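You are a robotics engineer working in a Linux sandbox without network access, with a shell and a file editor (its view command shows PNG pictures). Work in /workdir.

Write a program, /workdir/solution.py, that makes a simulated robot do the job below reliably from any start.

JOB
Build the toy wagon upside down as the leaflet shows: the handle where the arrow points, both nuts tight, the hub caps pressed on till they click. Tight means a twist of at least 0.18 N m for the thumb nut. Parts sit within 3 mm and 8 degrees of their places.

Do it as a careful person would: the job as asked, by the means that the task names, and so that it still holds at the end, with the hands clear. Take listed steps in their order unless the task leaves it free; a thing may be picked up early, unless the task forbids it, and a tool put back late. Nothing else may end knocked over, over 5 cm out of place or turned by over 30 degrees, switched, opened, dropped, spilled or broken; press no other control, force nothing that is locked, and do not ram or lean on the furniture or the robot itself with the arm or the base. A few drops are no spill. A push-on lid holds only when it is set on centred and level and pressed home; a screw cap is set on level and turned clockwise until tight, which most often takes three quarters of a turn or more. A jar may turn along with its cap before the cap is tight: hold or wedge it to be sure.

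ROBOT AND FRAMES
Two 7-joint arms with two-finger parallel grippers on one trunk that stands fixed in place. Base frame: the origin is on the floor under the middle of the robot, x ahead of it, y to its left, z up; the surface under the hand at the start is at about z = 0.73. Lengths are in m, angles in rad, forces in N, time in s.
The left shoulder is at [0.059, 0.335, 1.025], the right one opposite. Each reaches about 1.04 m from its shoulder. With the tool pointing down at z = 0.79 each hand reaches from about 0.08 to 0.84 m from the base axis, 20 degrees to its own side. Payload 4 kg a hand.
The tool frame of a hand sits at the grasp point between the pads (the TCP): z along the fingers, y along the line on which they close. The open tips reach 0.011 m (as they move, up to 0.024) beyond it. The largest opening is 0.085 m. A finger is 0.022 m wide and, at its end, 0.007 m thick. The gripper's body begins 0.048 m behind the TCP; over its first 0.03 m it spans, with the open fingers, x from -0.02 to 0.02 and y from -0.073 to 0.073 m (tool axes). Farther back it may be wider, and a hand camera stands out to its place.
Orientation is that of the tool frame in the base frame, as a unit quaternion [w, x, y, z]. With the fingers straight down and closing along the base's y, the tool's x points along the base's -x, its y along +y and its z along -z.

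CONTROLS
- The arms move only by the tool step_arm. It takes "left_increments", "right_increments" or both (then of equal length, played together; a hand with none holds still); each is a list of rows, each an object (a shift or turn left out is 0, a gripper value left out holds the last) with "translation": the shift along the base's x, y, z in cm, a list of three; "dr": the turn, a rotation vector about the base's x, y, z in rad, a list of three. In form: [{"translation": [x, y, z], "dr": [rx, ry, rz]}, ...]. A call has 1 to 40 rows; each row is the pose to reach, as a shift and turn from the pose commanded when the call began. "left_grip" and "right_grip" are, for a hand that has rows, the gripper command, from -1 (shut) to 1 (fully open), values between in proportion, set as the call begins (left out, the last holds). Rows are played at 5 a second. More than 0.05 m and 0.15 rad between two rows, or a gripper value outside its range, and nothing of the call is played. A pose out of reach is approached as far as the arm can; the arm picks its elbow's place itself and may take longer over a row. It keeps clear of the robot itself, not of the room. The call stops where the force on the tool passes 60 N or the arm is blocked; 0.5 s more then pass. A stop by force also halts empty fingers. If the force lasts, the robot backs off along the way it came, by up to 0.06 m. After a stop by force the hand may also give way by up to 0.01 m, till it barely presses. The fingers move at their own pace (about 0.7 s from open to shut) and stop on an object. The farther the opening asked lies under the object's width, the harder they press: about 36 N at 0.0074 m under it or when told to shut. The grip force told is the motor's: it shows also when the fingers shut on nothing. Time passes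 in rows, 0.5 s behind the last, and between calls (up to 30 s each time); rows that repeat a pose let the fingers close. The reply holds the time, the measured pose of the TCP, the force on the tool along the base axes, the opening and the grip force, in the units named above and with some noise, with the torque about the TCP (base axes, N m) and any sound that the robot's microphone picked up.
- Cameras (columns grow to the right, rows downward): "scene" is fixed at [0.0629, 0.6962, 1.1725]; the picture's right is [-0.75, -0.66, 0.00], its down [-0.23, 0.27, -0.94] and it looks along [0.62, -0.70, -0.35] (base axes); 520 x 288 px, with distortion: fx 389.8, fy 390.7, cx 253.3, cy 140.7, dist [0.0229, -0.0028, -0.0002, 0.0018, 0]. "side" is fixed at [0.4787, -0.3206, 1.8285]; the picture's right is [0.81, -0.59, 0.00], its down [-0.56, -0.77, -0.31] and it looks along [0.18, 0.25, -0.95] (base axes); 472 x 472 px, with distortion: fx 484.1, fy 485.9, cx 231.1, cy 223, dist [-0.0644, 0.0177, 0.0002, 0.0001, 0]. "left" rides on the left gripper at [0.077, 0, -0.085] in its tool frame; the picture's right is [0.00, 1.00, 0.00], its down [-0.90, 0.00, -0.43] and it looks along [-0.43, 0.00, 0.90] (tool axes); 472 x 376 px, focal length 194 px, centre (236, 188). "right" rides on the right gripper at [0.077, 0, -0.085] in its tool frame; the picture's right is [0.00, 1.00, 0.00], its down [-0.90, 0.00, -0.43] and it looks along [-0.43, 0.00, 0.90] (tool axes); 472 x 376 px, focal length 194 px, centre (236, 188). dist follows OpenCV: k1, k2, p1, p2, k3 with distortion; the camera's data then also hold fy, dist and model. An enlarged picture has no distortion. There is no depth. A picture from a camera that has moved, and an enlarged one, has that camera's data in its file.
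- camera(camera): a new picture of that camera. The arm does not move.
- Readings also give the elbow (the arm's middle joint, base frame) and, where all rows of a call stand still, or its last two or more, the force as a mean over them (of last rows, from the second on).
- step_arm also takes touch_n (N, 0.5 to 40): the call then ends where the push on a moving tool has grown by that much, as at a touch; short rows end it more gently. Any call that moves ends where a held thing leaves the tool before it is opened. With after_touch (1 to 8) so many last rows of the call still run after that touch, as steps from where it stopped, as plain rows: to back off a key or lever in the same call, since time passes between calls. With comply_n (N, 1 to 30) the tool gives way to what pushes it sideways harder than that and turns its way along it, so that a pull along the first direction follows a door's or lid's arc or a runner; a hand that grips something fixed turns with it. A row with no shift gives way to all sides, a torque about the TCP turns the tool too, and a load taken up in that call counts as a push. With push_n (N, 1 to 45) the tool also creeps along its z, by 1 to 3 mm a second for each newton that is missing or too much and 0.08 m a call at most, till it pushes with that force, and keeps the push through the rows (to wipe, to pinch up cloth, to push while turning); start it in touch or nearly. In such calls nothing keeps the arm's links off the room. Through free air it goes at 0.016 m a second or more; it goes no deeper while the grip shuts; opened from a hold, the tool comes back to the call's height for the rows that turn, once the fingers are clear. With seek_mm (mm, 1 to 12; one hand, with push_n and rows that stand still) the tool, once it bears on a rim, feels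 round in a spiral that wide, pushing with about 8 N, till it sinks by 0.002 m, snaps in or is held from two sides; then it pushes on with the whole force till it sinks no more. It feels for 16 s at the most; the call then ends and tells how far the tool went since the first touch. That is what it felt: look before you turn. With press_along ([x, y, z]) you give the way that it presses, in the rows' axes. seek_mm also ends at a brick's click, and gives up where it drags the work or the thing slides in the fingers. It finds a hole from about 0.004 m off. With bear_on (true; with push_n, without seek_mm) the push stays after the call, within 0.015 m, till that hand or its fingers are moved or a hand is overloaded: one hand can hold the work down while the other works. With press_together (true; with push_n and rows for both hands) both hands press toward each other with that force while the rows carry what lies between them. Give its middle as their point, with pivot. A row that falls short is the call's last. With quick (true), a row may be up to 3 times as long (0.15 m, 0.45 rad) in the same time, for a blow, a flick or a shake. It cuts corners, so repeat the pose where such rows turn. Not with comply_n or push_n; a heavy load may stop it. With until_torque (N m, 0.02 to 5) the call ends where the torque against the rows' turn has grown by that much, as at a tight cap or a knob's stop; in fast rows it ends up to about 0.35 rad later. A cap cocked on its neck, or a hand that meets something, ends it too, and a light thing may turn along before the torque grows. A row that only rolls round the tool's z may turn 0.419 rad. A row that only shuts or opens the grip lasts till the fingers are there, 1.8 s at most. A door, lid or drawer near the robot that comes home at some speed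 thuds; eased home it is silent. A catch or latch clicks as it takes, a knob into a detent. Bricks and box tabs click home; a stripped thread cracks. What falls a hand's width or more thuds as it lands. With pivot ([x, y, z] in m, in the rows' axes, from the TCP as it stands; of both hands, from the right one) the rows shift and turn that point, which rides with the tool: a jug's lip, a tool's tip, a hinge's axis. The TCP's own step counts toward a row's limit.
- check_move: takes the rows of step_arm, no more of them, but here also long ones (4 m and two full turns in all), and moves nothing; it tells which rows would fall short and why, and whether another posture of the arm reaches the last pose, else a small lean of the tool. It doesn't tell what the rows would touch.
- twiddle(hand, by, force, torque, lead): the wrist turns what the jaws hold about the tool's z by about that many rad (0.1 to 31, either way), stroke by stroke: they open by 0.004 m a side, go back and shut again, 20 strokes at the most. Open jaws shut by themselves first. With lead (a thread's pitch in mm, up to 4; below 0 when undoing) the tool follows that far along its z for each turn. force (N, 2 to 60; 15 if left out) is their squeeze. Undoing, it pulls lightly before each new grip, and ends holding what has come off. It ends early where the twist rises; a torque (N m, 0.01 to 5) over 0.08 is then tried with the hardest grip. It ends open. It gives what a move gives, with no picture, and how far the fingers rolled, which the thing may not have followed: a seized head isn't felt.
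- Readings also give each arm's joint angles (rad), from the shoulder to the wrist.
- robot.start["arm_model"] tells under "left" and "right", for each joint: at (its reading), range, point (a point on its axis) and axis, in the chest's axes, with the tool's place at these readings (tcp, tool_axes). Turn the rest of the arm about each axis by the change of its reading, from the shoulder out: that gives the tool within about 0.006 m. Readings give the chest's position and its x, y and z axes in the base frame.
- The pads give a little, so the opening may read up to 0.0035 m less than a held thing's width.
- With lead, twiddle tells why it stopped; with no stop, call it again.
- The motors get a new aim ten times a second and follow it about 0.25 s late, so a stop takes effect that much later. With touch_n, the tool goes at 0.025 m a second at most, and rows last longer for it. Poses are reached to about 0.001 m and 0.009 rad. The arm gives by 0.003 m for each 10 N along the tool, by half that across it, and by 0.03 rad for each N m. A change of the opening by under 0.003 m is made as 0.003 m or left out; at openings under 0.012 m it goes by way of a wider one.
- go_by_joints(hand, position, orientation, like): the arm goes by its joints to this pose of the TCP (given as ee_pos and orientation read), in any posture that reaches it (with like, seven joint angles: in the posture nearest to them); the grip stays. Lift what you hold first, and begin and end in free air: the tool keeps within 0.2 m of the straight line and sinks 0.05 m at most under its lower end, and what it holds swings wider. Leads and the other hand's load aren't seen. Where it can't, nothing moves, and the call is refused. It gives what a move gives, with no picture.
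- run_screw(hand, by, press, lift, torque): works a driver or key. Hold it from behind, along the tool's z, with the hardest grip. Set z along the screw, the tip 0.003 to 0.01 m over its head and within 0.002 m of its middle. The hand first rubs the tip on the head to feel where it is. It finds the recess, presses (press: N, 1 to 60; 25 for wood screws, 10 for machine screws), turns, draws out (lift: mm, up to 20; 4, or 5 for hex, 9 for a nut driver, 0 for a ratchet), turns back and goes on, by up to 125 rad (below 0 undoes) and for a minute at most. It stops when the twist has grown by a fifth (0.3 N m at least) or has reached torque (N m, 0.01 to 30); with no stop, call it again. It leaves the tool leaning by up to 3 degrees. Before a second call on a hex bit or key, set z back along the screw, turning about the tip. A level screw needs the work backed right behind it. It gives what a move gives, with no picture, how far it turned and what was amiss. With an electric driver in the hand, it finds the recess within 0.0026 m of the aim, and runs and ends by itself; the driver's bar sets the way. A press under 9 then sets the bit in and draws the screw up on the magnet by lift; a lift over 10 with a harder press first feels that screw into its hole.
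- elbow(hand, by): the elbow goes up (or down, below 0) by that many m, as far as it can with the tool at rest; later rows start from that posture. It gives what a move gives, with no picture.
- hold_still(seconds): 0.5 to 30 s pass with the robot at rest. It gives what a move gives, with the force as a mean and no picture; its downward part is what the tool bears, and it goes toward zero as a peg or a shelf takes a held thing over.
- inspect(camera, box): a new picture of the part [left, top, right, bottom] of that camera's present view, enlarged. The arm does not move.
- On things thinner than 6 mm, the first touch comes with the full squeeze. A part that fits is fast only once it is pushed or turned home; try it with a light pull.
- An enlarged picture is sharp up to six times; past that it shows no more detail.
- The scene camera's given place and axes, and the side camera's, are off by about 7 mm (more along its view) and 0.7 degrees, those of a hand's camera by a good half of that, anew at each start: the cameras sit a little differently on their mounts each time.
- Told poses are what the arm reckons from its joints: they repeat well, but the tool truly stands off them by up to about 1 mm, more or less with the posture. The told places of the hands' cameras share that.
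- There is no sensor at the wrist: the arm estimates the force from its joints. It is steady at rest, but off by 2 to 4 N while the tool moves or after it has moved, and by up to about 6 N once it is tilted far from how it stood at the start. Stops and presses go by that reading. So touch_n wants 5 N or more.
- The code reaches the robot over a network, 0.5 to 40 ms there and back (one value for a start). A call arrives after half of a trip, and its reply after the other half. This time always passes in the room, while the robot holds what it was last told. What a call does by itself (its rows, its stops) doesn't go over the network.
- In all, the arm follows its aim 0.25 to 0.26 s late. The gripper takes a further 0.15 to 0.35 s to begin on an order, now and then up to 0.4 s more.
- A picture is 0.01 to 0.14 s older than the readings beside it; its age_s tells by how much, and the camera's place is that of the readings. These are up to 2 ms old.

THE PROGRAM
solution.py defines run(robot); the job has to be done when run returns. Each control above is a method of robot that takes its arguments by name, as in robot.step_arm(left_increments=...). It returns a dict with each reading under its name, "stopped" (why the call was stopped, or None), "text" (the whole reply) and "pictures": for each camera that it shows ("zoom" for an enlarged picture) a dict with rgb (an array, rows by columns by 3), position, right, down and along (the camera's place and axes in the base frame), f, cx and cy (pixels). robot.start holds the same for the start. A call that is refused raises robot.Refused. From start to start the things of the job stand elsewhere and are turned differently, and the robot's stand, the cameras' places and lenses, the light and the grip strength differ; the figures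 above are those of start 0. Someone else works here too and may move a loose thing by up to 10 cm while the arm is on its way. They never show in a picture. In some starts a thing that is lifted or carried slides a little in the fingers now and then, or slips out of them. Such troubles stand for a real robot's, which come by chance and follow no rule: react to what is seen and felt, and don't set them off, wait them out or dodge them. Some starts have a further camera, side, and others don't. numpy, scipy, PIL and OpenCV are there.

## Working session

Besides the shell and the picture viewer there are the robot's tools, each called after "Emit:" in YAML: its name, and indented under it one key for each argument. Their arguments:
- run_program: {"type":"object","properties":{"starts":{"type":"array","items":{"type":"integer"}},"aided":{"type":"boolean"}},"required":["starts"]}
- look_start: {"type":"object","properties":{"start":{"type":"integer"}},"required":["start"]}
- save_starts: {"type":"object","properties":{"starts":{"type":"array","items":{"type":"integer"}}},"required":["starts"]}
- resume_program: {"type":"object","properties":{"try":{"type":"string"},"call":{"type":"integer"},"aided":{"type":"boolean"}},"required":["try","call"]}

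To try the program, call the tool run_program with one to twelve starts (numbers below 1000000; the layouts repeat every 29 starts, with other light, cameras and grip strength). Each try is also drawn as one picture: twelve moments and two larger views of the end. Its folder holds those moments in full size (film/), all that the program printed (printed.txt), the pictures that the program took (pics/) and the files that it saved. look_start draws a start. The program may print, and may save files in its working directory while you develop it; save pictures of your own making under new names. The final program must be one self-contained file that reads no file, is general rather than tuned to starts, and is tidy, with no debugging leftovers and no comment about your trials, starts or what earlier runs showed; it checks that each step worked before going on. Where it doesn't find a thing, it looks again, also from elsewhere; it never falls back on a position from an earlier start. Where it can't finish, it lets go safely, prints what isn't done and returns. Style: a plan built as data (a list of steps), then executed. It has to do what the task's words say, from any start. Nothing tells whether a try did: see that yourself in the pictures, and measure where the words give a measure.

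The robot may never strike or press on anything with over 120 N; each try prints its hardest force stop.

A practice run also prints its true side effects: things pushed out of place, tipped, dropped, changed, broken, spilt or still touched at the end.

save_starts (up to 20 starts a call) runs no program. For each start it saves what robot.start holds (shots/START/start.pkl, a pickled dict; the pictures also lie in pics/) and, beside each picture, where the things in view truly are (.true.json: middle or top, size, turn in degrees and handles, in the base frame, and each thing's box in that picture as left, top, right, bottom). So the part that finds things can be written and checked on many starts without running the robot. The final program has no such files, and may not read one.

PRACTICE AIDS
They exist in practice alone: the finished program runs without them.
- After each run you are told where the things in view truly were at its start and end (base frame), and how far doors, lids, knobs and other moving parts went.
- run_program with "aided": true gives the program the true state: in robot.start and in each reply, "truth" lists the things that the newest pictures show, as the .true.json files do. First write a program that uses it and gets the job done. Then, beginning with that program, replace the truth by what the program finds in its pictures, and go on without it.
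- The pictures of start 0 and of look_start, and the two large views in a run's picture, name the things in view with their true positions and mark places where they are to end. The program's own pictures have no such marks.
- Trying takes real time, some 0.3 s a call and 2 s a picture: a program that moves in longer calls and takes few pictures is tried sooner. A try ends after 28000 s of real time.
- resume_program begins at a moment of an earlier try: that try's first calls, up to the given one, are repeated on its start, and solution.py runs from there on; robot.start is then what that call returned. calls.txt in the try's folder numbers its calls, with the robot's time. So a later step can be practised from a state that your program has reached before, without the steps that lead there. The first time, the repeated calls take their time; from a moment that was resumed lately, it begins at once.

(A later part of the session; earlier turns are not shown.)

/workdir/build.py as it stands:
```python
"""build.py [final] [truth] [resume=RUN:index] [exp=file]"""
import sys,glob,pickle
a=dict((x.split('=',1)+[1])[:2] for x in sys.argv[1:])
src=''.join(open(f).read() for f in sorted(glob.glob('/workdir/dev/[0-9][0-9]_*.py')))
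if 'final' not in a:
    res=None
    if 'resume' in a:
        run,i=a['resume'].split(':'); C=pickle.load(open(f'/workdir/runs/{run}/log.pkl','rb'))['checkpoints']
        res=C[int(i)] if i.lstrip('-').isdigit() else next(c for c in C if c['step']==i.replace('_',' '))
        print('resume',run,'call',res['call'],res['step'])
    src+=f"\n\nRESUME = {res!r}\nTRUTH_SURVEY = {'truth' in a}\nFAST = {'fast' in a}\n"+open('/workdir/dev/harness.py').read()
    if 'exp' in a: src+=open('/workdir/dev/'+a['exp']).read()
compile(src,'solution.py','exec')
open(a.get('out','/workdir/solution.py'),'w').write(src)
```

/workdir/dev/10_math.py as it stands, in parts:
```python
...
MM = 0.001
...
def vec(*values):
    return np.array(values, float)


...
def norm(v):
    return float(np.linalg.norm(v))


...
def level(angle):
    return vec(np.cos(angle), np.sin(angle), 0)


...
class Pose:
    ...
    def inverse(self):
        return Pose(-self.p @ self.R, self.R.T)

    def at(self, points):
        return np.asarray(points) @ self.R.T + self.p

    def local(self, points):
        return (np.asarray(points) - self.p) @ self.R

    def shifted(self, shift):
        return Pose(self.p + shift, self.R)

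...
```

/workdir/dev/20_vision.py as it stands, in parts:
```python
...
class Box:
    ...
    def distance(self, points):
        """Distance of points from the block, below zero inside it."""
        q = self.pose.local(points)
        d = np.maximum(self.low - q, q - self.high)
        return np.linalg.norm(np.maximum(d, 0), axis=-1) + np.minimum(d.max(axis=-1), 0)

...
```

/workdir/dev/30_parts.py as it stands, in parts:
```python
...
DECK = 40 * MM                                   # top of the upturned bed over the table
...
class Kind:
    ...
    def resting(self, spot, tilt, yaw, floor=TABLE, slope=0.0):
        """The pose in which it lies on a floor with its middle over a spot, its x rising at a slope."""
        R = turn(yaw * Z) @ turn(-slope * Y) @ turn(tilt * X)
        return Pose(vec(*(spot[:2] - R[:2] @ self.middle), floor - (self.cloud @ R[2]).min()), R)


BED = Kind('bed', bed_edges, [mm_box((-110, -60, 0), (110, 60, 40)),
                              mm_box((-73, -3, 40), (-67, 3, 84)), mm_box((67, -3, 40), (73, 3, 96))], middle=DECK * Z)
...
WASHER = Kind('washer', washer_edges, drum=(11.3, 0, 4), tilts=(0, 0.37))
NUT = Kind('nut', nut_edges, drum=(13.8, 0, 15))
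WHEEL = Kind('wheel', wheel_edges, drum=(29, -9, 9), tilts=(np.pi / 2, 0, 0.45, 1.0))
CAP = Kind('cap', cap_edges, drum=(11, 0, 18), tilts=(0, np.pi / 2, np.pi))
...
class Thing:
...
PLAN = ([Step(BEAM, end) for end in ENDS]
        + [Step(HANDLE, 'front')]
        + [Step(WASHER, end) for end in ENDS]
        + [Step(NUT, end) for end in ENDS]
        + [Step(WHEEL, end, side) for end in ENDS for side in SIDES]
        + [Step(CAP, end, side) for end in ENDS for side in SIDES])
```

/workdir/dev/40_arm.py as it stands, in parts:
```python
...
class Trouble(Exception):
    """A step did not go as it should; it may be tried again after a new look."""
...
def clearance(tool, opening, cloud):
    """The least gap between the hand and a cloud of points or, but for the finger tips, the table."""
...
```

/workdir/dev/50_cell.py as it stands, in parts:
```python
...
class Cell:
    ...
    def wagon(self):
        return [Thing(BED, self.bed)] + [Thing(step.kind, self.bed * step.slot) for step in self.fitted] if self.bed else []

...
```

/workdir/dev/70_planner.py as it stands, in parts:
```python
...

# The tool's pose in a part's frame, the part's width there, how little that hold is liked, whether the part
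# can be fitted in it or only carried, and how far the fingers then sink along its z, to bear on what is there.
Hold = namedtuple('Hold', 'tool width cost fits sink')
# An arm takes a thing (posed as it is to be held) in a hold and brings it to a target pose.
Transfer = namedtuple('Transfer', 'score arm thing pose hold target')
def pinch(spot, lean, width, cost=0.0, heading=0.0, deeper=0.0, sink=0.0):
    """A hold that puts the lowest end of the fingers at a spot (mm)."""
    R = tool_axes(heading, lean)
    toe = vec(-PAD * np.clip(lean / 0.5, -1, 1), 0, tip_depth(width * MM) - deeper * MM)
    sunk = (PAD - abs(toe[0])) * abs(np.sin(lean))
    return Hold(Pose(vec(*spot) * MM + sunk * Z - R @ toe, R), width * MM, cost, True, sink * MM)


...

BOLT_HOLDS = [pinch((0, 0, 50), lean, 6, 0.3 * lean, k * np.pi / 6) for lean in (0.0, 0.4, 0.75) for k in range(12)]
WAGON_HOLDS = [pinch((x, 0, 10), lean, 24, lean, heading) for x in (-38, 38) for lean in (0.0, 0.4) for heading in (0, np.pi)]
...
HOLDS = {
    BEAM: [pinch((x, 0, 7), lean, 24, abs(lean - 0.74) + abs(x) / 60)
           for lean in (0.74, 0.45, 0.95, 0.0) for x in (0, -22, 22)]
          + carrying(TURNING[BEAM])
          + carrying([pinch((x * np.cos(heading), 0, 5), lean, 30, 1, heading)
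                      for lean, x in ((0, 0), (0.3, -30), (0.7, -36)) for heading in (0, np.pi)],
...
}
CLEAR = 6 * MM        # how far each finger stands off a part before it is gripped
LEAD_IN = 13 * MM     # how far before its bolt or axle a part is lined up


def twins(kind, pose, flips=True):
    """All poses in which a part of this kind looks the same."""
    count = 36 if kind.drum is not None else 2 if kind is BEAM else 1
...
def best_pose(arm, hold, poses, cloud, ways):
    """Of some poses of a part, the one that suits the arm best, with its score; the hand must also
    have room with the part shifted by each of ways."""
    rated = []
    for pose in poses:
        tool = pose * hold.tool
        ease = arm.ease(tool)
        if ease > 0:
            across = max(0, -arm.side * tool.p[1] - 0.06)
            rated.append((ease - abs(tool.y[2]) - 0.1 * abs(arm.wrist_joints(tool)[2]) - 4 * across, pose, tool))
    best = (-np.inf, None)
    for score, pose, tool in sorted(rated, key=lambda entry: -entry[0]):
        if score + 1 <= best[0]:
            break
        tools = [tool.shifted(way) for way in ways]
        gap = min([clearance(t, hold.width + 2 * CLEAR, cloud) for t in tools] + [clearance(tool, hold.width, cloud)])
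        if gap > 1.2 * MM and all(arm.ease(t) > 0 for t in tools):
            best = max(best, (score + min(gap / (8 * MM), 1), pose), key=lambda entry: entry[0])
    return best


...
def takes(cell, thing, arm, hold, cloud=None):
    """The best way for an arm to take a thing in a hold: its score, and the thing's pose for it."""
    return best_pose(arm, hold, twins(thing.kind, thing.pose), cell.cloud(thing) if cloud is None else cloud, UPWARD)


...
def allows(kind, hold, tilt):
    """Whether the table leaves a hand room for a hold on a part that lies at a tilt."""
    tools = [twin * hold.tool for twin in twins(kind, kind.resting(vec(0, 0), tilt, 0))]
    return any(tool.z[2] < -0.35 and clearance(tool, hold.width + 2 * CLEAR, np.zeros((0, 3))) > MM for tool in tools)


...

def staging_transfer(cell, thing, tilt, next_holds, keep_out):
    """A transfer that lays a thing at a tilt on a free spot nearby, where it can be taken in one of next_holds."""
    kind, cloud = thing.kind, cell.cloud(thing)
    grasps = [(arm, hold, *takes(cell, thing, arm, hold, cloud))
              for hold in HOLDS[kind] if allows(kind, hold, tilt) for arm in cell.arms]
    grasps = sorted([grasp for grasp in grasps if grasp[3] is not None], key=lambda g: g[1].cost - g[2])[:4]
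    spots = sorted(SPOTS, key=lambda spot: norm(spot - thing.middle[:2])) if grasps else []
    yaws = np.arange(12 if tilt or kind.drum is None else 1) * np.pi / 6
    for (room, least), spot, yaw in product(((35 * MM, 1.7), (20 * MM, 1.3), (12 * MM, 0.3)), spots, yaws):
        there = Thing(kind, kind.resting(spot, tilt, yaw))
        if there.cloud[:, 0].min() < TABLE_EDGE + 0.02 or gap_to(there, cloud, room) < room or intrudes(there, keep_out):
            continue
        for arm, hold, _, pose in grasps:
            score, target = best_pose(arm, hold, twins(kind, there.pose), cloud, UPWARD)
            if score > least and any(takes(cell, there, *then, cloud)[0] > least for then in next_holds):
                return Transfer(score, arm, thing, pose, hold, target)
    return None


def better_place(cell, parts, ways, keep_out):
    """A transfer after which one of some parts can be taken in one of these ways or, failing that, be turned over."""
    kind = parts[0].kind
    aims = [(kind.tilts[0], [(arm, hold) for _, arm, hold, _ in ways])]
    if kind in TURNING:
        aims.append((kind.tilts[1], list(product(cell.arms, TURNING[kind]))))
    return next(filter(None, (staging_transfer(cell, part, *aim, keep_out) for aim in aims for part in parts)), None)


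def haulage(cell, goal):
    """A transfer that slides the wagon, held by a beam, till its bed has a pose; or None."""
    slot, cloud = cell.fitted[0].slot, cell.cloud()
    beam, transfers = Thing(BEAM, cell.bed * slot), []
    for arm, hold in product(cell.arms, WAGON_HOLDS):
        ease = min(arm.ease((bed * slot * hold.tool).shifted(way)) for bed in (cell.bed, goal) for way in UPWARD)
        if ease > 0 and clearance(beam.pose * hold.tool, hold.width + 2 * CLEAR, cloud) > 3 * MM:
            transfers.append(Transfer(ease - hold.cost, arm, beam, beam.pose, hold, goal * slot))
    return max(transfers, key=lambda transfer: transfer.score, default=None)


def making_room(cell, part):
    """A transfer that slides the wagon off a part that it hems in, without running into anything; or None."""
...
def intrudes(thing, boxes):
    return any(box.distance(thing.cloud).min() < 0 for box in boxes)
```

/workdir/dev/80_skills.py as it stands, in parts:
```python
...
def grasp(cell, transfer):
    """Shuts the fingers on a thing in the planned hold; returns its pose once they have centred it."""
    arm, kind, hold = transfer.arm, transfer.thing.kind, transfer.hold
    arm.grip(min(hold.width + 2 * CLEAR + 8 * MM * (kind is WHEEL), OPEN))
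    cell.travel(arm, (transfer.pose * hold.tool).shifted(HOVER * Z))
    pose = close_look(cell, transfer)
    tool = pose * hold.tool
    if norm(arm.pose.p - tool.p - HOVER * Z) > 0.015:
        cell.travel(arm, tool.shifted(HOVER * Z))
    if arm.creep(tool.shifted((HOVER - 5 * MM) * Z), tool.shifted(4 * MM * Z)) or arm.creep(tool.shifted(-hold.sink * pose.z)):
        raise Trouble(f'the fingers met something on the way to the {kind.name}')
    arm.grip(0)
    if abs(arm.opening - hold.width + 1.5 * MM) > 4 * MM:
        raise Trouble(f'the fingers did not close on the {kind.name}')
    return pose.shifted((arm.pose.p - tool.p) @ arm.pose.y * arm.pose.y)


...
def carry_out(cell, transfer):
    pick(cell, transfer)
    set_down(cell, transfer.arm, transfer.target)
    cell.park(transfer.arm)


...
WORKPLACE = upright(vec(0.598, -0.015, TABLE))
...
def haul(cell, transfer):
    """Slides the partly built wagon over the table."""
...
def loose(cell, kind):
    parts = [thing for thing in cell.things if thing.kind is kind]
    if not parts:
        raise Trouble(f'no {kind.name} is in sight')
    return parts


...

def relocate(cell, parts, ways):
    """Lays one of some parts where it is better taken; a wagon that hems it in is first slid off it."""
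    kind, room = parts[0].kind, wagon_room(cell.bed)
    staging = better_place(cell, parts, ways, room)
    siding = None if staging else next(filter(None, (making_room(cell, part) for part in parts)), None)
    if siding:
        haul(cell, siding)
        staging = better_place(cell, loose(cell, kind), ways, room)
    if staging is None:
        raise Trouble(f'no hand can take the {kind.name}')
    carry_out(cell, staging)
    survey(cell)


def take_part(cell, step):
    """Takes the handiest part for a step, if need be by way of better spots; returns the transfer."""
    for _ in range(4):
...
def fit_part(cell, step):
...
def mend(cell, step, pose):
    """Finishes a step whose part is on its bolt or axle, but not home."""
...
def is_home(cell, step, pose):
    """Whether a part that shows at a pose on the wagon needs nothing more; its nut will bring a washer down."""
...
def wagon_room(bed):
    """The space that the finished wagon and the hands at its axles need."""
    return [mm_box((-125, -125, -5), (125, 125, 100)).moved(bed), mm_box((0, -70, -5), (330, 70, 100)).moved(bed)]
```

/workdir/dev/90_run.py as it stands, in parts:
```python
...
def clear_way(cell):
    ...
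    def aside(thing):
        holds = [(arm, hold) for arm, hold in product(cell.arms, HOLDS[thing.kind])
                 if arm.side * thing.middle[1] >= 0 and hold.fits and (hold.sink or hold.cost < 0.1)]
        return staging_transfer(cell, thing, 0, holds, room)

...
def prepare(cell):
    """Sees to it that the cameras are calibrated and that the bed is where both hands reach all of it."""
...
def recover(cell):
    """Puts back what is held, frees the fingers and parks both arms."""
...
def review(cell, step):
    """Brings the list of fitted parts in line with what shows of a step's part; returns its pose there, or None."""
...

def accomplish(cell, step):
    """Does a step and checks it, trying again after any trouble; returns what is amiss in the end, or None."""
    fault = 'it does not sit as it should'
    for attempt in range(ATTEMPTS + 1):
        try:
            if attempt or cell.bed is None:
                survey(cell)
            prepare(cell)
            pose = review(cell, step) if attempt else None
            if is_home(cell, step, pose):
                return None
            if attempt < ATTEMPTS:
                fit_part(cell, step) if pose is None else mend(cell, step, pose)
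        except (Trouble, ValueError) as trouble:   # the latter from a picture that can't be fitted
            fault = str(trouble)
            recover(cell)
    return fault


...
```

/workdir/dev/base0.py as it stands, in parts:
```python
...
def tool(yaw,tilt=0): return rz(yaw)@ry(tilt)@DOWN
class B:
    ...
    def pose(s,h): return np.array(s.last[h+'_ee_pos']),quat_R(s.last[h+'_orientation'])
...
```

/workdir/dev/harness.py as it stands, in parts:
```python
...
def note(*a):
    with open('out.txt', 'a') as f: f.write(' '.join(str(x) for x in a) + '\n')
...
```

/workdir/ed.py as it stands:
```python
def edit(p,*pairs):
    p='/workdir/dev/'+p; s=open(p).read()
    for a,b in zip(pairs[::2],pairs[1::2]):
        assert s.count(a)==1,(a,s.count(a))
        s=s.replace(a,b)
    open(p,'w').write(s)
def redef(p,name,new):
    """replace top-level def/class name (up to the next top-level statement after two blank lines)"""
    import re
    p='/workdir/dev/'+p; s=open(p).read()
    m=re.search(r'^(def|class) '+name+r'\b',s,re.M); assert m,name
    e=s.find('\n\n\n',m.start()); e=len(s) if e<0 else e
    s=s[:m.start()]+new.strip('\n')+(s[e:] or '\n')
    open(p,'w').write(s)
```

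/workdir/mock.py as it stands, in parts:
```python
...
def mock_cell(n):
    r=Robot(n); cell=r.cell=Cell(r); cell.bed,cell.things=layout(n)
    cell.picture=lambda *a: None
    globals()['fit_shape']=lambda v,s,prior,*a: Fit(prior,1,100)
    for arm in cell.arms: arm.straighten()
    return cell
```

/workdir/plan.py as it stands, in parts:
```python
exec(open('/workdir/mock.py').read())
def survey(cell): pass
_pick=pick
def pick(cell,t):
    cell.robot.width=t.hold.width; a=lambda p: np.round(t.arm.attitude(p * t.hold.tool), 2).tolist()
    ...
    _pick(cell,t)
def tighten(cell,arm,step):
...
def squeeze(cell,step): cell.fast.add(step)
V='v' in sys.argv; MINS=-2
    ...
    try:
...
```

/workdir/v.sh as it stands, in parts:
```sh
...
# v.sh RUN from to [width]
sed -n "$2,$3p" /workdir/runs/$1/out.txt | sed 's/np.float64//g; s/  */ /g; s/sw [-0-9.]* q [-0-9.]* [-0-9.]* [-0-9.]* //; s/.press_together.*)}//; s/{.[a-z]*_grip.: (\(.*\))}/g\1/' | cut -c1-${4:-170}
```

```bash
cd /workdir && cp solution.py solution_031.bak && ls runs/031_start20 && head -c 900 runs/031_start20/calls.txt; echo; grep -n twiddle runs/031_start20/calls.txt | cut -c1-400; for d in runs/031_*; do echo "$d $(grep -ci 'left the tool\|slip' $d/calls.txt) $(grep -ci 'thud' $d/calls.txt) $(grep -ci 'click\|snap' $d/calls.txt)"; done
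```

```text
calls.txt
film
film.png
pics
printed.txt
solution.py
1 8.5 s go_by_joints
2 16.8 s go_by_joints
3 16.9 s inspect
4 17.2 s inspect
5 20.1 s inspect
6 20.7 s inspect
7 23.6 s step_arm
8 23.6 s inspect
9 25.1 s step_arm
10 25.1 s inspect
11 28.1 s step_arm
12 28.2 s inspect
13 30.6 s step_arm
14 30.6 s inspect
15 33.4 s step_arm
16 33.4 s inspect
17 35.0 s step_arm
18 35.1 s inspect
19 40.7 s step_arm
20 43.0 s go_by_joints
21 43.0 s inspect
22 43.3 s inspect
23 43.9 s inspect
24 44.5 s inspect
25 47.2 s step_arm
26 47.2 s inspect
27 48.7 s step_arm
28 48.7 s inspect
29 51.7 s step_arm
30 51.8 s inspect
31 54.1 s step_arm
32 54.2 s inspect
33 57.0 s step_arm
34 57.0 s inspect
35 58.8 s step_arm
36 58.8 s inspect
37 64.5 s step_arm
38 67.2 s go_by_joints
39 67.2 s inspect
40 67.5 s inspect
41 68.0 s inspect
42 68.6 s inspect
43 68.9 s inspect
44 70.5 s inspect
45 71.9 s inspect
46 73.6 s inspect
47 75.8 s inspect
48 78.0 s inspect
49 80.0 s in
600:600 1039.0 s twiddle
601:601 1098.2 s twiddle
602:602 1158.7 s twiddle
655:655 1302.5 s twiddle
656:656 1362.6 s twiddle
657:657 1425.6 s twiddle
runs/031_start145 0 0 0
runs/031_start146 0 0 0
runs/031_start147 0 0 0
runs/031_start20 0 0 0
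runs/031_start21 0 0 0
runs/031_start22 0 0 0
runs/031_start23 0 0 0
runs/031_start24 0 0 0
runs/031_start25 0 0 0
runs/031_start26 0 0 0
runs/031_start27 0 0 0
runs/031_start28 0 0 0
```

View /workdir/runs/031_start20/film.png

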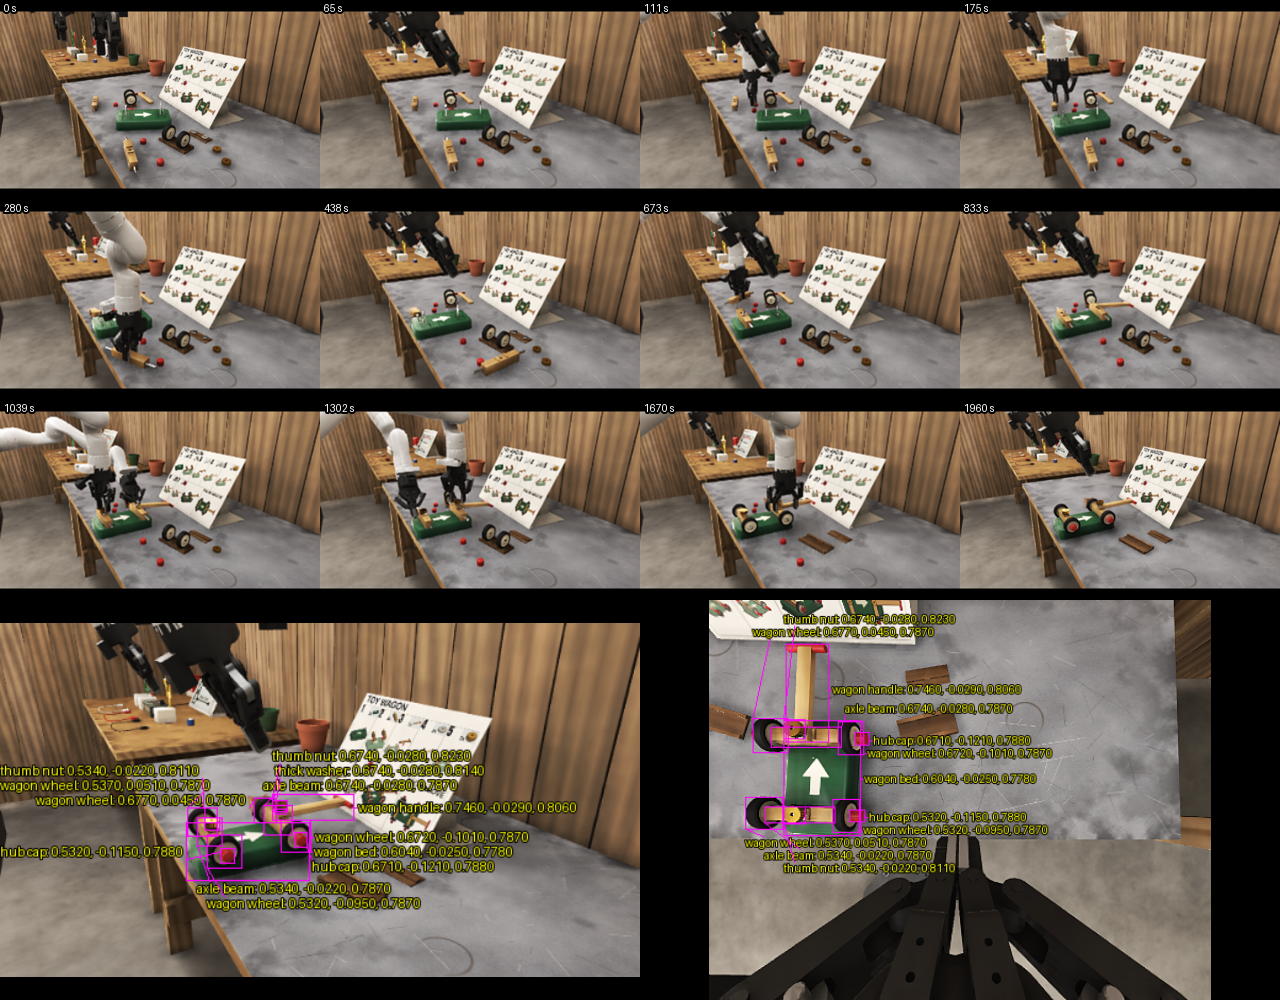

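```bash
cd /workdir && grep -n "slipped out" runs/*/out.txt | grep -v "^runs/030\|^runs/028" | cut -c1-140; ls runs/031_start20/pics | head -5; ls runs/031_start20/pics | wc -l; ls -d runs/*/ | sed 's/_start.*//' | uniq -c | tail -12
```

```text
runs/022_start34/out.txt:390:TROUBLE pick the nut slipped out of the fingers
runs/026_start102/out.txt:147:TROUBLE line_up the beam slipped out of the fingers
runs/026_start87/out.txt:256:TROUBLE line_up the nut slipped out of the fingers
runs/027_start100/out.txt:138:TROUBLE line_up the beam slipped out of the fingers
runs/027_start100/out.txt:253:TROUBLE line_up the washer slipped out of the fingers
runs/027_start100/out.txt:385:TROUBLE line_up the wheel slipped out of the fingers
runs/027_start100/out.txt:531:TROUBLE line_up the cap slipped out of the fingers
runs/027_start100/out.txt:606:TROUBLE line_up the cap slipped out of the fingers
runs/027_start88/out.txt:222:TROUBLE line_up the handle slipped out of the fingers
runs/027_start88/out.txt:338:TROUBLE line_up the nut slipped out of the fingers
runs/027_start88/out.txt:418:TROUBLE line_up the wheel slipped out of the fingers
runs/027_start88/out.txt:569:TROUBLE line_up the cap slipped out of the fingers
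runs/027_start88/out.txt:696:TROUBLE fit_part the cap slipped out of the fingers
runs/027_start89/out.txt:134:TROUBLE line_up the beam slipped out of the fingers
runs/027_start90/out.txt:125:TROUBLE line_up the beam slipped out of the fingers
runs/027_start90/out.txt:264:TROUBLE line_up the nut slipped out of the fingers
runs/027_start90/out.txt:422:TROUBLE line_up the cap slipped out of the fingers
runs/027_start91/out.txt:105:TROUBLE line_up the beam slipped out of the fingers
runs/027_start91/out.txt:339:TROUBLE line_up the nut slipped out of the fingers
runs/027_start91/out.txt:631:TROUBLE line_up the wheel slipped out of the fingers
runs/027_start91/out.txt:747:TROUBLE line_up the cap slipped out of the fingers
runs/027_start92/out.txt:174:TROUBLE line_up the handle slipped out of the fingers
runs/027_start92/out.txt:405:TROUBLE line_up the nut slipped out of the fingers
runs/027_start92/out.txt:560:TROUBLE line_up the wheel slipped out of the fingers
runs/027_start92/out.txt:1209:TROUBLE line_up the cap slipped out of the fingers
runs/027_start92/out.txt:1354:TROUBLE fit_part the cap slipped out of the fingers
runs/027_start93/out.txt:143:TROUBLE line_up the beam slipped out of the fingers
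runs/027_start93/out.txt:404:TROUBLE line_up the cap slipped out of the fingers
runs/027_start95/out.txt:142:TROUBLE line_up the beam slipped out of the fingers
runs/027_start95/out.txt:300:TROUBLE line_up the wheel slipped out of the fingers
runs/027_start95/out.txt:399:TROUBLE line_up the cap slipped out of the fingers
runs/027_start96/out.txt:187:TROUBLE line_up the handle slipped out of the fingers
runs/027_start96/out.txt:360:TROUBLE line_up the washer slipped out of the fingers
runs/027_start96/out.txt:543:TROUBLE fit_part the wheel slipped out of the fingers
runs/027_start96/out.txt:796:TROUBLE line_up the cap slipped out of the fingers
runs/027_start96/out.txt:986:TROUBLE fit_part the cap slipped out of the fingers
runs/027_start97/out.txt:191:TROUBLE line_up the handle slipped out of the fingers
runs/027_start97/out.txt:429:TROUBLE line_up the nut slipped out of the fingers
runs/027_start97/out.txt:543:TROUBLE line_up the wheel slipped out of the fingers
runs/027_start97/out.txt:867:TROUBLE line_up the cap slipped out of the fingers
runs/027_start98/out.txt:174:TROUBLE line_up the handle slipped out of the fingers
runs/027_start98/out.txt:427:TROUBLE line_up the wheel slipped out of the fingers
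runs/027_start98/out.txt:985:TROUBLE line_up the cap slipped out of the fingers
runs/027_start98/out.txt:1061:TROUBLE line_up the cap slipped out of the fingers
runs/027_start99/out.txt:155:TROUBLE line_up the handle slipped out of the fingers
runs/027_start99/out.txt:204:TROUBLE line_up the washer slipped out of the fingers
runs/027_start99/out.txt:381:TROUBLE fit_part the wheel slipped out of the fingers
runs/027_start99/out.txt:583:TROUBLE line_up the cap slipped out of the fingers
runs/029_start122/out.txt:517:TROUBLE line_up the cap slipped out of the fingers
runs/029_start124/out.txt:234:TROUBLE line_up the washer slipped out of the fingers
runs/029_start124/out.txt:521:TROUBLE line_up the cap slipped out of the fingers
runs/029_start127/out.txt:114:TROUBLE line_up the beam slipped out of the fingers
runs/029_start127/out.txt:197:TROUBLE line_up the handle slipped out of the fingers
runs/029_start128/out.txt:69:TROUBLE line_up the beam slipped out of the fingers
000_left.json
000_left.png
000_right.json
000_right.png
000_scene.json
732
      1 runs/020
      2 runs/021
      8 runs/022
      8 runs/023
      8 runs/024
     12 runs/025
      8 runs/026
     12 runs/027
      6 runs/028
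     12 runs/029
      6 runs/030
     12 runs/031
```

```bash
cd /workdir && grep -h "twiddle" runs/029_start116/out.txt | sed 's/np.float64//g; s/sw .* w / w /' | cut -c1-420 | tail -3; for d in runs/029_*; do echo "$d $(grep 'exam.*front handle on=True' $d/out.txt | sed 's/.*\] \[/[/' | tr '\n' ' ')"; done; cat dev/x5.py dev/x6.py
```

```text
runs/029_start117 [-0.2  6.5  0.1] [ 0.3  0.8 -3.7] 
runs/029_start118 [-0.   7.7  0. ] [ 0.  -0.   0.6] 
runs/029_start119 [-0.1  7.8 -0.2] [ 0.4  0.9 -4. ] 
runs/029_start120 [0.  8.  0.3] [0.  0.4 1.2] 
runs/029_start121 [-0.   6.7  0.2] [ 0.2  0.1 -4.1] 
runs/029_start122 [-0.6  6.7  0.3] [ 0.2  0.1 -1.7] 
runs/029_start123 [-0.1  7.9 -0.3] [-0.2  0.2 -3.2] 
runs/029_start124 [-0.1  7.8 -0.3] [ 0.1  0.1 -4.3] 
runs/029_start125 [-0.1  6.7 -0. ] [ 0.   0.8 -4. ] 
runs/029_start126 [0.2 6.7 0. ] [ 0.3  0.1 -4.5] 
runs/029_start127 [0.  7.8 0.1] [-0.   0.2 -3.7] 
runs/029_start128 

# drops on purpose, to test the recovery
_INJ = dict(rows=None, todo=None)
_getattr = Spy.__getattr__
def _inj_getattr(s, name):
    f = _getattr(s, name)
    def g(**k):
        cell = _H['cell']; arm = cell and next((a for a in cell.arms if a.load and a.name + '_increments' in k), None)
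        if name != 'step_arm' or not arm or _INJ['rows'] is None or arm.name + '_grip' in k: return f(**k)
        key = arm.name + '_increments'; rows = k[key]; n = max(_INJ['rows'], 0)
        if n >= len(rows): _INJ['rows'] -= len(rows); return f(**k)
        _INJ['rows'] = None; zero = dict(translation=[0, 0, 0], dr=[0, 0, 0]); base = rows[n - 1] if n else zero
        if n: f(**{key: rows[:n]})
        rest = [{a: list(np.subtract(r[a], base[a])) for a in r} for r in (rows[n:] + rows[-1:] * 3)[:4]]
        r = f(**{key: rest, arm.name + '_grip': 2 * (arm.opening + 0.006) / OPEN - 1})
        note('TROUBLE INJECTED drop of', arm.load.kind.name, 'at', mmv(r[arm.name + '_ee_pos'])); _INJ['dropped'] = arm.load.kind.name
        return f(**{key: [zero] * 5, arm.name + '_grip': -1.0})
    return g
Spy.__getattr__ = _inj_getattr
_take_part = take_part
def take_part(cell, step):
    t = _take_part(cell, step)
    if step in _INJ['todo']: _INJ['todo'].remove(step); _INJ['rows'] = int(_INJ['rng'].integers(0, 16))
    return t
_survey2 = survey
def survey(cell):
    _survey2(cell); n = _INJ.pop('dropped', None)
    if n: note('TROUBLE LIES', sorted({(tuple(t['centre']), t['tilt']) for t in _H['seen'] if t['name'].endswith(n)}))
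def experiment(robot):
    rng = _INJ['rng'] = np.random.default_rng(int(1e4 * robot.start['left_ee_pos'][0]))
    of = lambda *kinds: [s for s in PLAN if s.kind in kinds]
    _INJ['todo'] = [g[i] for g, n in ((of(BEAM, HANDLE), 1), (of(WASHER, NUT), 1), (of(WHEEL), 1), (of(CAP), 2)) for i in rng.choice(len(g), n, replace=False)]
    cell = Cell(robot)
    for step in PLAN:
        needs = {CAP: Step(WHEEL, step.end, step.side), NUT: Step(WASHER, step.end), WASHER: Step(HANDLE if step.end == 'front' else BEAM, step.end), BEAM: None}.get(step.kind, Step(BEAM, step.end))
        if needs and needs not in cell.fitted: continue
        fault = accomplish(cell, step)
        if fault: print(f'Trouble with the {step}: {fault}.'); note('TROUBLE GAVE UP', step, fault)

# lays parts in awkward ways first, then asks for them
ATTEMPTS = 3
def experiment(robot):
    rng = np.random.default_rng(int(1e4 * robot.start['left_ee_pos'][0]))
    cell = Cell(robot); survey(cell); prepare(cell)
    def lies_now(kind): note('TROUBLE LIES', sorted({(tuple(t['centre']), t['tilt']) for t in _H['seen'] if t['name'].endswith(kind.name) and abs(t['tilt'] - np.degrees(kind.tilts[0])) > 5}))
    for kind, tilts in ((CAP, (np.pi / 2,)), (WHEEL, (0,)), (BEAM, (np.pi / 2,)), (CAP, (np.pi / 2, np.pi))):
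        try:
            parts = [t for t in cell.things if t.kind is kind]; rng.shuffle(parts)
            for tilt in tilts:
                t = next(filter(None, (staging_transfer(cell, p, tilt, list(product(cell.arms, HOLDS[kind])), wagon_room(cell.bed)) for p in parts)), None)
                if t is None: note('TROUBLE cannot set up', kind.name, tilt); break
                note('TROUBLE SETUP', kind.name, round(tilt, 2)); carry_out(cell, t); survey(cell); lies_now(kind)
                parts = [min((p for p in cell.things if p.kind is kind), key=lambda p: norm(p.middle - t.target.p))]
            else:
                step = next(s for s in PLAN if s.kind is kind and s.side in (None, t.arm.name)); ways = fittings(cell, step)
                for k in range(5):
                    try:
                        d = direct_transfer(cell, parts[0], ways)
                        if d:
                            pick(cell, d); check_load(cell, d.arm); note('TROUBLE RESCUED', kind.name); recover(cell); survey(cell); break
                        t = better_place(cell, parts, ways, wagon_room(cell.bed))
                        if t is None: note('TROUBLE no staging'); break
                        carry_out(cell, t); where = t.target.p
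                    except Trouble as e:
                        note('TROUBLE', e); recover(cell); where = parts[0].middle
                    survey(cell); lies_now(kind)
                    parts = [min((p for p in cell.things if p.kind is kind), key=lambda p: norm(p.middle - where))]
        except Trouble as e:
            note('TROUBLE outer', e); recover(cell); survey(cell)grep: runs/029_start116/out.txt: No such file or directory
```

```bash
cd /workdir && grep -h "twiddle" runs/029_start117/out.txt | sed 's/np.float64//g; s/sw .* w / w /' | cut -c1-520 | tail -2; cat rs2.py; cat dev/x7.py; grep -h "LIES\|INJECTED\|GAVE UP" runs/027_*/out.txt | sed 's/TROUBLE //; s/  */ /g' | awk '/INJECTED/{printf "\n%s", $0} /GAVE/{printf " >> %s", $0}' | grep GAVE | cut -c1-200
```

```text
  #374 887s tighten twiddle r [668.1  -6.7 850.1] F [-1.   1.   1.1] Tz -0.04  w 42.0/0 {'by': 25, 'torque': (0.3), 'lead': (1.0)}  {'fingers rolled': 12.566, 'strokes': 5} REAL 262
  #375 950s tighten twiddle r [667.8  -5.5 848.6] F [-2.   0.9  0.4] Tz 0.01  w 42.0/0 {'by': 25, 'torque': (0.3), 'lead': (1.0)} the twist at the wrist rose to the torque asked for {'fingers rolled': 9.896, 'strokes': 6} REAL 282
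"""can a part that lies close to the wagon be taken at all? rs2.py n"""
exec(open('/workdir/mock.py').read())
import copy
def scene(i,kind,tilt):
    rng=np.random.default_rng(i); cell=mock_cell(i%20)
    steps=[s for s in PLAN if s.kind is kind]; step=steps[rng.integers(len(steps))]; cell.bed=WORKPLACE
    for s in PLAN[:PLAN.index(step)+1]:
        t=min((t for t in cell.things if t.kind is s.kind),key=lambda t:norm(t.middle-(cell.bed*s.slot).p)); cell.things.remove(t)
        if s!=step: cell.fitted.append(s)
    cell.things=[o for o in cell.things if o.kind not in (CAP,NUT) or not intrudes(o,wagon_room(cell.bed))]
    while True:
        spot=(cell.bed*step.slot).p+rng.normal(0,.055,3); d=Thing(kind,kind.resting(spot,tilt,rng.uniform(-np.pi,np.pi)))
        if Thing(BED,cell.bed).boxes[0].distance(vec(*spot[:2],.75))<-.012: d=Thing(kind,d.pose.shifted(DECK*Z))
        if .0<=gap_to(Thing(kind,d.pose.shifted(.001*Z)),cell.cloud())<.02 and d.middle[0]>.49 and not intrudes(d,[b.grown(-.001) for t in cell.wagon() for b in t.boxes]): break
    cell.things.append(d); return cell,d,step
def job(a):
    name,tilt=a; kind=globals()[name]; bad=[]; N=int(sys.argv[1]); saved=0
    for i in range(N):
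        cell,d,step=scene(i,kind,np.radians(tilt)); cloud=cell.cloud(d)
        if not any(takes(cell,d,arm,h,cloud)[1] is not None for h in HOLDS[kind] for arm in cell.arms):
            t=making_room(cell,d); b0=cell.bed
            if t:
                cell.bed=t.target*cell.fitted[0].slot.inverse(); cloud=cell.cloud(d)
                if any(takes(cell,d,arm,h,cloud)[1] is not None for h in HOLDS[kind] for arm in cell.arms): saved+=1; continue
                cell.bed=b0; bad.append('moved')
            bad.append('%d:%s'%(i,(cell.bed.local(d.middle)*1000).astype(int)))
    print(name,tilt,len(bad)+saved,'of',N,'dragged',saved,*bad[:8],flush=True)
if __name__=='__main__':
    import multiprocessing as mp
    with mp.Pool(2) as P: P.map(job,[('BEAM',0),('BEAM',90),('HANDLE',0),('WASHER',0),('NUT',0),('WHEEL',90),('WHEEL',0),('CAP',0),('CAP',90),('CAP',180)],1)

# drops on purpose, to test the recovery
_INJ = dict(rows=None, todo=None)
_getattr = Spy.__getattr__
def _inj_getattr(s, name):
    f = _getattr(s, name)
    def g(**k):
        cell = _H['cell']; arm = cell and next((a for a in cell.arms if a.load and a.name + '_increments' in k), None)
        if name != 'step_arm' or not arm or _INJ['rows'] is None or arm.name + '_grip' in k: return f(**k)
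        key = arm.name + '_increments'; rows = k[key]; n = max(_INJ['rows'], 0)
        if n >= len(rows): _INJ['rows'] -= len(rows); return f(**k)
        _INJ['rows'] = None; zero = dict(translation=[0, 0, 0], dr=[0, 0, 0]); base = rows[n - 1] if n else zero
        if n: f(**{key: rows[:n]})
        rest = [{a: list(np.subtract(r[a], base[a])) for a in r} for r in (rows[n:] + rows[-1:] * 3)[:4]]
        r = f(**{key: rest, arm.name + '_grip': 2 * (arm.opening + 0.006) / OPEN - 1})
        note('TROUBLE INJECTED drop of', arm.load.kind.name, 'at', mmv(r[arm.name + '_ee_pos'])); _INJ['dropped'] = arm.load.kind.name
        return f(**{key: [zero] * 5, arm.name + '_grip': -1.0})
    return g
Spy.__getattr__ = _inj_getattr

ATTEMPTS = 4
_check_load = check_load
def check_load(cell, arm):
    _check_load(cell, arm); fr = sys._getframe(1)
    step = fr.f_locals.get('step')
    if fr.f_code.co_name == 'line_up' and step in _INJ['todo']:
        _INJ['todo'].remove(step); arm.move(arm.pose.shifted(vec(*_INJ['rng'].normal(0, 0.003, 2), 0))); _INJ['rows'] = 0; arm.move(arm.pose)
_survey2 = survey
def survey(cell):
    _survey2(cell); n = _INJ.pop('dropped', None)
    if n: note('TROUBLE LIES', sorted({(tuple(t['centre']), t['tilt']) for t in _H['seen'] if t['name'].endswith(n)}))
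def put(cell, kind, side, x, y):
    for part in [t for t in cell.things if t.kind is kind and t.middle[1] * side > 0.12]:
        cloud = cell.cloud(part); arm = cell.arms[side < 0]
        for hold in HOLDS[kind]:
            _, pose = takes(cell, part, arm, hold, cloud)
            _, target = best_pose(arm, hold, twins(kind, cell.bed * upright(vec(x, y, 0))), cloud, UPWARD) if pose else (0, None)
            if target: carry_out(cell, Transfer(0, arm, part, pose, hold, target)); survey(cell); note('TROUBLE PUT', kind.name, round(x, 3), round(y, 3)); return
def experiment(robot):
    rng = _INJ['rng'] = np.random.default_rng(int(1e4 * robot.start['left_ee_pos'][0]))
    of = lambda *kinds: [s for s in PLAN if s.kind in kinds]
    _INJ['todo'] = [g[rng.integers(len(g))] for g in (of(BEAM, HANDLE), of(WASHER), of(WHEEL))]
    cell = Cell(robot); survey(cell); prepare(cell)
    try:
        for side in (1, -1): put(cell, CAP, side, rng.uniform(-.085, .11), side * rng.uniform(.075, .095))
        put(cell, NUT, -1, rng.uniform(.128, .14), rng.uniform(-.03, .03))
    except Trouble: recover(cell); survey(cell)
    for step in PLAN:
        fault = accomplish(cell, step)
        if fault: print(f'Trouble with the {step}: {fault}.'); note('TROUBLE GAVE UP', step, fault); break
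INJECTED drop of cap at [ 515.5 299.4 1040. ] >> GAVE UP front left cap no hand can take the cap the right way >> GAVE UP front right cap no hand can take the cap the right way
INJECTED drop of beam at [669.7 -6.6 870.7] >> GAVE UP front beam the beam is not where it was seen
INJECTED drop of beam at [527. 24.1 858.9] >> GAVE UP front beam no hand can take the beam the right way
INJECTED drop of nut at [669.1 -59.3 868. ] >> GAVE UP front nut no nut is in sight
INJECTED drop of cap at [ 579.9 -173.1 786.2] >> GAVE UP front right cap no hand can take the cap the right way
INJECTED drop of handle at [717.8 -1.9 862.6] >> GAVE UP front handle no handle is in sight
INJECTED drop of wheel at [ 519.7 -116.2 796.5] >> GAVE UP front right wheel the beam is not where it was seen
INJECTED drop of cap at [ 514.6 299.5 1039.8] >> GAVE UP front left cap no hand can take the cap the right way
INJECTED drop of beam at [528.7 -14.5 860.5] >> GAVE UP front beam no hand can take the beam the right way
INJECTED drop of beam at [698.8 23.8 870.8] >> GAVE UP front beam no hand can take the beam the right way
INJECTED drop of handle at [706.6 -13.5 867.2] >> GAVE UP front handle no handle is in sight
INJECTED drop of cap at [588.5 -76.9 860.1] >> GAVE UP front left cap no hand can take the cap the right way >> GAVE UP front right cap no hand can take the cap the right way
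INJECTED drop of wheel at [673.9 101.6 797.9] >> GAVE UP front left wheel the right arm did not get to its pose
INJECTED drop of handle at [707.7 -28.1 866.2] >> GAVE UP front handle no handle is in sight
INJECTED drop of cap at [672.8 247.1 790.2] >> GAVE UP front right cap no hand can take the cap the right way
INJECTED drop of cap at [686.9 149.7 790. ] >> GAVE UP front right cap no hand can take the cap the right way
```

```bash
cd /workdir && nproc && cat > rs3.py <<'E'
"""can a part that fell on its way, and came to rest against something, be taken at all? rs3.py n"""
exec(open('/workdir/mock.py').read())
from scipy.spatial import cKDTree
def scene(i,kind,tilt):
    rng=np.random.default_rng(i); cell=mock_cell(i%20)
    steps=[s for s in PLAN if s.kind is kind]; step=steps[rng.integers(len(steps))]; cell.bed=WORKPLACE
    for s in PLAN[:PLAN.index(step)+1]:
        t=min((t for t in cell.things if t.kind is s.kind),key=lambda t:norm(t.middle-(cell.bed*s.slot).p)); cell.things.remove(t)
        if s!=step: cell.fitted.append(s)
    cell.things=[o for o in cell.things if o.kind not in (CAP,NUT) or not intrudes(o,wagon_room(cell.bed))]
    slot=cell.bed*step.slot; goal=slot.at((step.travel+LEAD_IN)*Z); others=cell.wagon()+cell.things
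    def hit(d):
        c=d.cloud+.0005*Z
        for o in others:
            if norm(o.middle-d.middle)>o.kind.radius+kind.radius: continue
            if o.kind.drum is None:
                if any(b.distance(c).min()<0 for b in o.boxes): return o
            else:
                q=o.pose.local(c); r,lo,hi=o.kind.drum
                if np.any((np.hypot(q[:,0],q[:,1])<r)&(q[:,2]>lo)&(q[:,2]<hi)): return o
    while True:
        spot=t.middle+min(rng.uniform(0,1.4),1)*(goal-t.middle)+rng.normal(0,.02,3); d=Thing(kind,kind.resting(spot,tilt,rng.uniform(-np.pi,np.pi))); deck=False
        if Thing(BED,cell.bed).boxes[0].distance(vec(*spot[:2],.75))<-.003: d=Thing(kind,d.pose.shifted(DECK*Z)); deck=True
        if hit(d): continue
        rolls=kind.drum is not None and abs(np.sin(tilt))>.9 and not deck; way=d.pose.x if rolls else level(rng.uniform(0,7)); met=None
        for k in range(int(rng.uniform(0,150 if rolls else 0 if deck else 20))):
            e=Thing(kind,d.pose.shifted(.001*way)); met=hit(e)
            if met: break
            d=e
        if d.middle[0]>.485: break
    cell.things.append(d); return cell,d,step,met.kind.name if met else 'deck' if deck else '-'
def takeable(cell,d):
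    cloud=cell.cloud(d)
    return any(takes(cell,d,arm,h,cloud)[1] is not None for h in HOLDS[d.kind]+(cramped(HOLDS[d.kind]) if 'cramped' in globals() else []) for arm in cell.arms)
def job(a):
    name,tilt=a; kind=globals()[name]; bad=[]; N=int(sys.argv[1]); saved=0
    for i in range(N):
        cell,d,step,met=scene(i,kind,np.radians(tilt))
        if not takeable(cell,d):
            t=making_room(cell,d); b0=cell.bed
            if t and met!='deck':
                cell.bed=t.target*cell.fitted[0].slot.inverse()
                if takeable(cell,d): saved+=1; continue
                cell.bed=b0
            bad.append('%d:%s%s'%(i,met,(d.middle[:2]*1000).astype(int)))
    print(name,tilt,len(bad),'of',N,'hauled',saved,*bad[:10],flush=True)
if __name__=='__main__':
    import multiprocessing as mp
    with mp.Pool(2) as P: P.map(job,[a for a in [('BEAM',0),('BEAM',90),('HANDLE',0),('WASHER',0),('NUT',0),('WHEEL',90),('WHEEL',0),('CAP',0),('CAP',90),('CAP',180)] if len(sys.argv)<3 or a[0] in sys.argv],1)
E
time python rs3.py 80
```

```text
2
BEAM 90 0 of 80 hauled 0
BEAM 0 0 of 80 hauled 0
HANDLE 0 4 of 80 hauled 2 0:-[897 140] 6:-[790 151] 25:-[849 181] 76:-[786 114]
NUT 0 4 of 80 hauled 5 2:-[ 798 -223] 8:deck[640 -22] 44:-[ 668 -230] 45:deck[702 -13]
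WHEEL 90 0 of 80 hauled 17
WHEEL 0 0 of 80 hauled 1
CAP 0 0 of 80 hauled 8
WASHER 0 17 of 80 hauled 10 3:-[ 785 -188] 7:-[ 765 -160] 8:deck[640 -22] 13:deck[696 -59] 17:-[ 773 -156] 18:deck[694  -5] 23:-[ 767 -136] 25:-[ 920 -253] 27:rack[ 759 -160] 28:deck[644  -6]
CAP 90 2 of 80 hauled 22 3:rack[ 699 -214] 62:rack[ 701 -215]
CAP 180 0 of 80 hauled 8
real	3m28.886s
user	6m29.341s
sys	0m0.897s
```

```bash
cd /workdir && python - <<'E'
from ed import *
edit('70_planner.py',
"""# can be fitted in it or only carried, and how far the fingers then sink along its z, to bear on what is there.
Hold = namedtuple('Hold', 'tool width cost fits sink')
""",
"""# can be fitted in it or only carried, how far the fingers then sink along its z, to bear on what is there,
# and how wide they are open as they come.
Hold = namedtuple('Hold', 'tool width cost fits sink span')
""",
"""

# The tool's pose in a part's frame,""",
"""

CLEAR = 6 * MM        # how far each finger stands off a part before it is gripped
LEAD_IN = 13 * MM     # how far before its bolt or axle a part is lined up

# The tool's pose in a part's frame,""",
"""}
CLEAR = 6 * MM        # how far each finger stands off a part before it is gripped
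LEAD_IN = 13 * MM     # how far before its bolt or axle a part is lined up
""", "}\n",
"width * MM, cost, True, sink * MM)", "width * MM, cost, True, sink * MM,\n                width * MM + 2 * CLEAR)",
"""BOLT_HOLDS = """,
'''def cramped(holds):
    """The same holds for a part that has little room: with the fingers less open, and a little off its middle."""
    return [hold._replace(tool=hold.tool.shifted(off * hold.tool.x), span=hold.width + CLEAR)
            for hold in holds for off in (0, -5 * MM, 5 * MM)]


BOLT_HOLDS = ''',
"clearance(t, hold.width + 2 * CLEAR, cloud)", "clearance(t, hold.span, cloud)",
"clearance(tool, hold.width + 2 * CLEAR, np.zeros", "clearance(tool, hold.span, np.zeros",
"hold.tool, hold.width + 2 * CLEAR, cloud)", "hold.tool, hold.span, cloud)")
edit('80_skills.py', "hold.width + 2 * CLEAR + 8 * MM", "hold.span + 8 * MM")
E
time python rs3.py 80 HANDLE NUT WASHER CAP
```

```text
HANDLE 0 3 of 80 hauled 2 0:-[897 140] 25:-[849 181] 76:-[786 114]
NUT 0 2 of 80 hauled 5 2:-[ 798 -223] 45:deck[702 -13]
CAP 0 0 of 80 hauled 7
CAP 90 0 of 80 hauled 18
WASHER 0 14 of 80 hauled 8 3:-[ 785 -188] 7:-[ 765 -160] 13:deck[696 -59] 17:-[ 773 -156] 18:deck[694  -5] 25:-[ 920 -253] 27:rack[ 759 -160] 32:deck[704 -43] 52:deck[702 -57] 53:deck[693  12]
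CAP 180 0 of 80 hauled 7
real	6m50.118s
user	12m42.835s
sys	0m0.562s
```

```bash
cd /workdir && python - <<'E'
from ed import *
edit('70_planner.py',
"def staging_transfer(cell, thing, tilt, next_holds, keep_out):", "def staging_transfer(cell, thing, holds, tilt, next_holds, keep_out):",
"for hold in HOLDS[kind] if allows(kind, hold, tilt) for arm", "for hold in holds if allows(kind, hold, tilt) for arm",
"def better_place(cell, parts, ways, keep_out):", "def better_place(cell, parts, holds, ways, keep_out):",
"staging_transfer(cell, part, *aim, keep_out) for aim in aims for part in parts)), None)", "staging_transfer(cell, part, holds, *aim, keep_out) for aim in aims for part in parts)), None)")
redef('80_skills.py','relocate','''
def relocate(cell, parts, ways):
    """Lays one of some parts where it is better taken; a wagon that hems it in is first slid off it."""
    kind, room = parts[0].kind, wagon_room(cell.bed)
    staging = better_place(cell, parts, HOLDS[kind], ways, room)
    siding = None if staging else next(filter(None, (making_room(cell, part) for part in parts)), None)
    if siding:
        haul(cell, siding)
        parts = loose(cell, kind)
        staging = better_place(cell, parts, HOLDS[kind], ways, room)
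    staging = staging or better_place(cell, parts, cramped(HOLDS[kind]), ways, room)
    if staging is None:
        raise Trouble(f'no hand can take the {kind.name}')
    carry_out(cell, staging)
    survey(cell)
''')
edit('90_run.py', "staging_transfer(cell, thing, 0, holds, room)", "staging_transfer(cell, thing, HOLDS[thing.kind], 0, holds, room)")
redef('90_run.py','accomplish','''
def accomplish(cell, step):
    """Does a step and checks it, with a new look and a new try after any trouble."""
    for attempt in range(ATTEMPTS + 1):
        try:
            if attempt or cell.bed is None:
                survey(cell)
            prepare(cell)
            pose = review(cell, step) if attempt else None
            if is_home(cell, step, pose):
                return
            if attempt < ATTEMPTS:
                fit_part(cell, step) if pose is None else mend(cell, step, pose)
        except (Trouble, ValueError) as trouble:   # the latter from a picture that can't be fitted
            print(f'Trouble with the {step}: {trouble}.')
            recover(cell)
''')
edit('90_run.py', """        fault = accomplish(cell, step)
        if fault:
            print(f'Trouble with the {step}: {fault}.')
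""", "        accomplish(cell, step)\n")
edit('x5.py', "(of(WASHER, NUT), 1), (of(WHEEL), 1)", "(of(WASHER), 1), (of(NUT), 1), (of(WHEEL), 1)",
"""        fault = accomplish(cell, step)
        if fault: print(f'Trouble with the {step}: {fault}.'); note('TROUBLE GAVE UP', step, fault)""",
"""        accomplish(cell, step)
        if step not in cell.fitted: note('TROUBLE GAVE UP', step)
ATTEMPTS = 4
def print(*a): pass""")
E
python build.py final out=/tmp/final.py && python plan.py 3 && python build.py fast exp=x5.py
```

```text
3 bed [ 0.68 -0.03  0.73] 0.21
   left cap [594.  89. 730.] [-0.7, -0.0, -0.0] -> [590. 140. 730.] [-0.52, -0.0, -0.0] score 1.99
   left handle [820. 209. 730.] [-0.05, 0.3, -0.0] -> [765. 320. 730.] [-0.52, 0.3, -0.0] score 1.79
   right nut [ 808. -327.  730.] [0.35, 0.5, -0.0] -> [ 740. -350.  730.] [0.7, 0.5, -0.0] score 1.88
  calls 326 rows 2528 cpu 19
```

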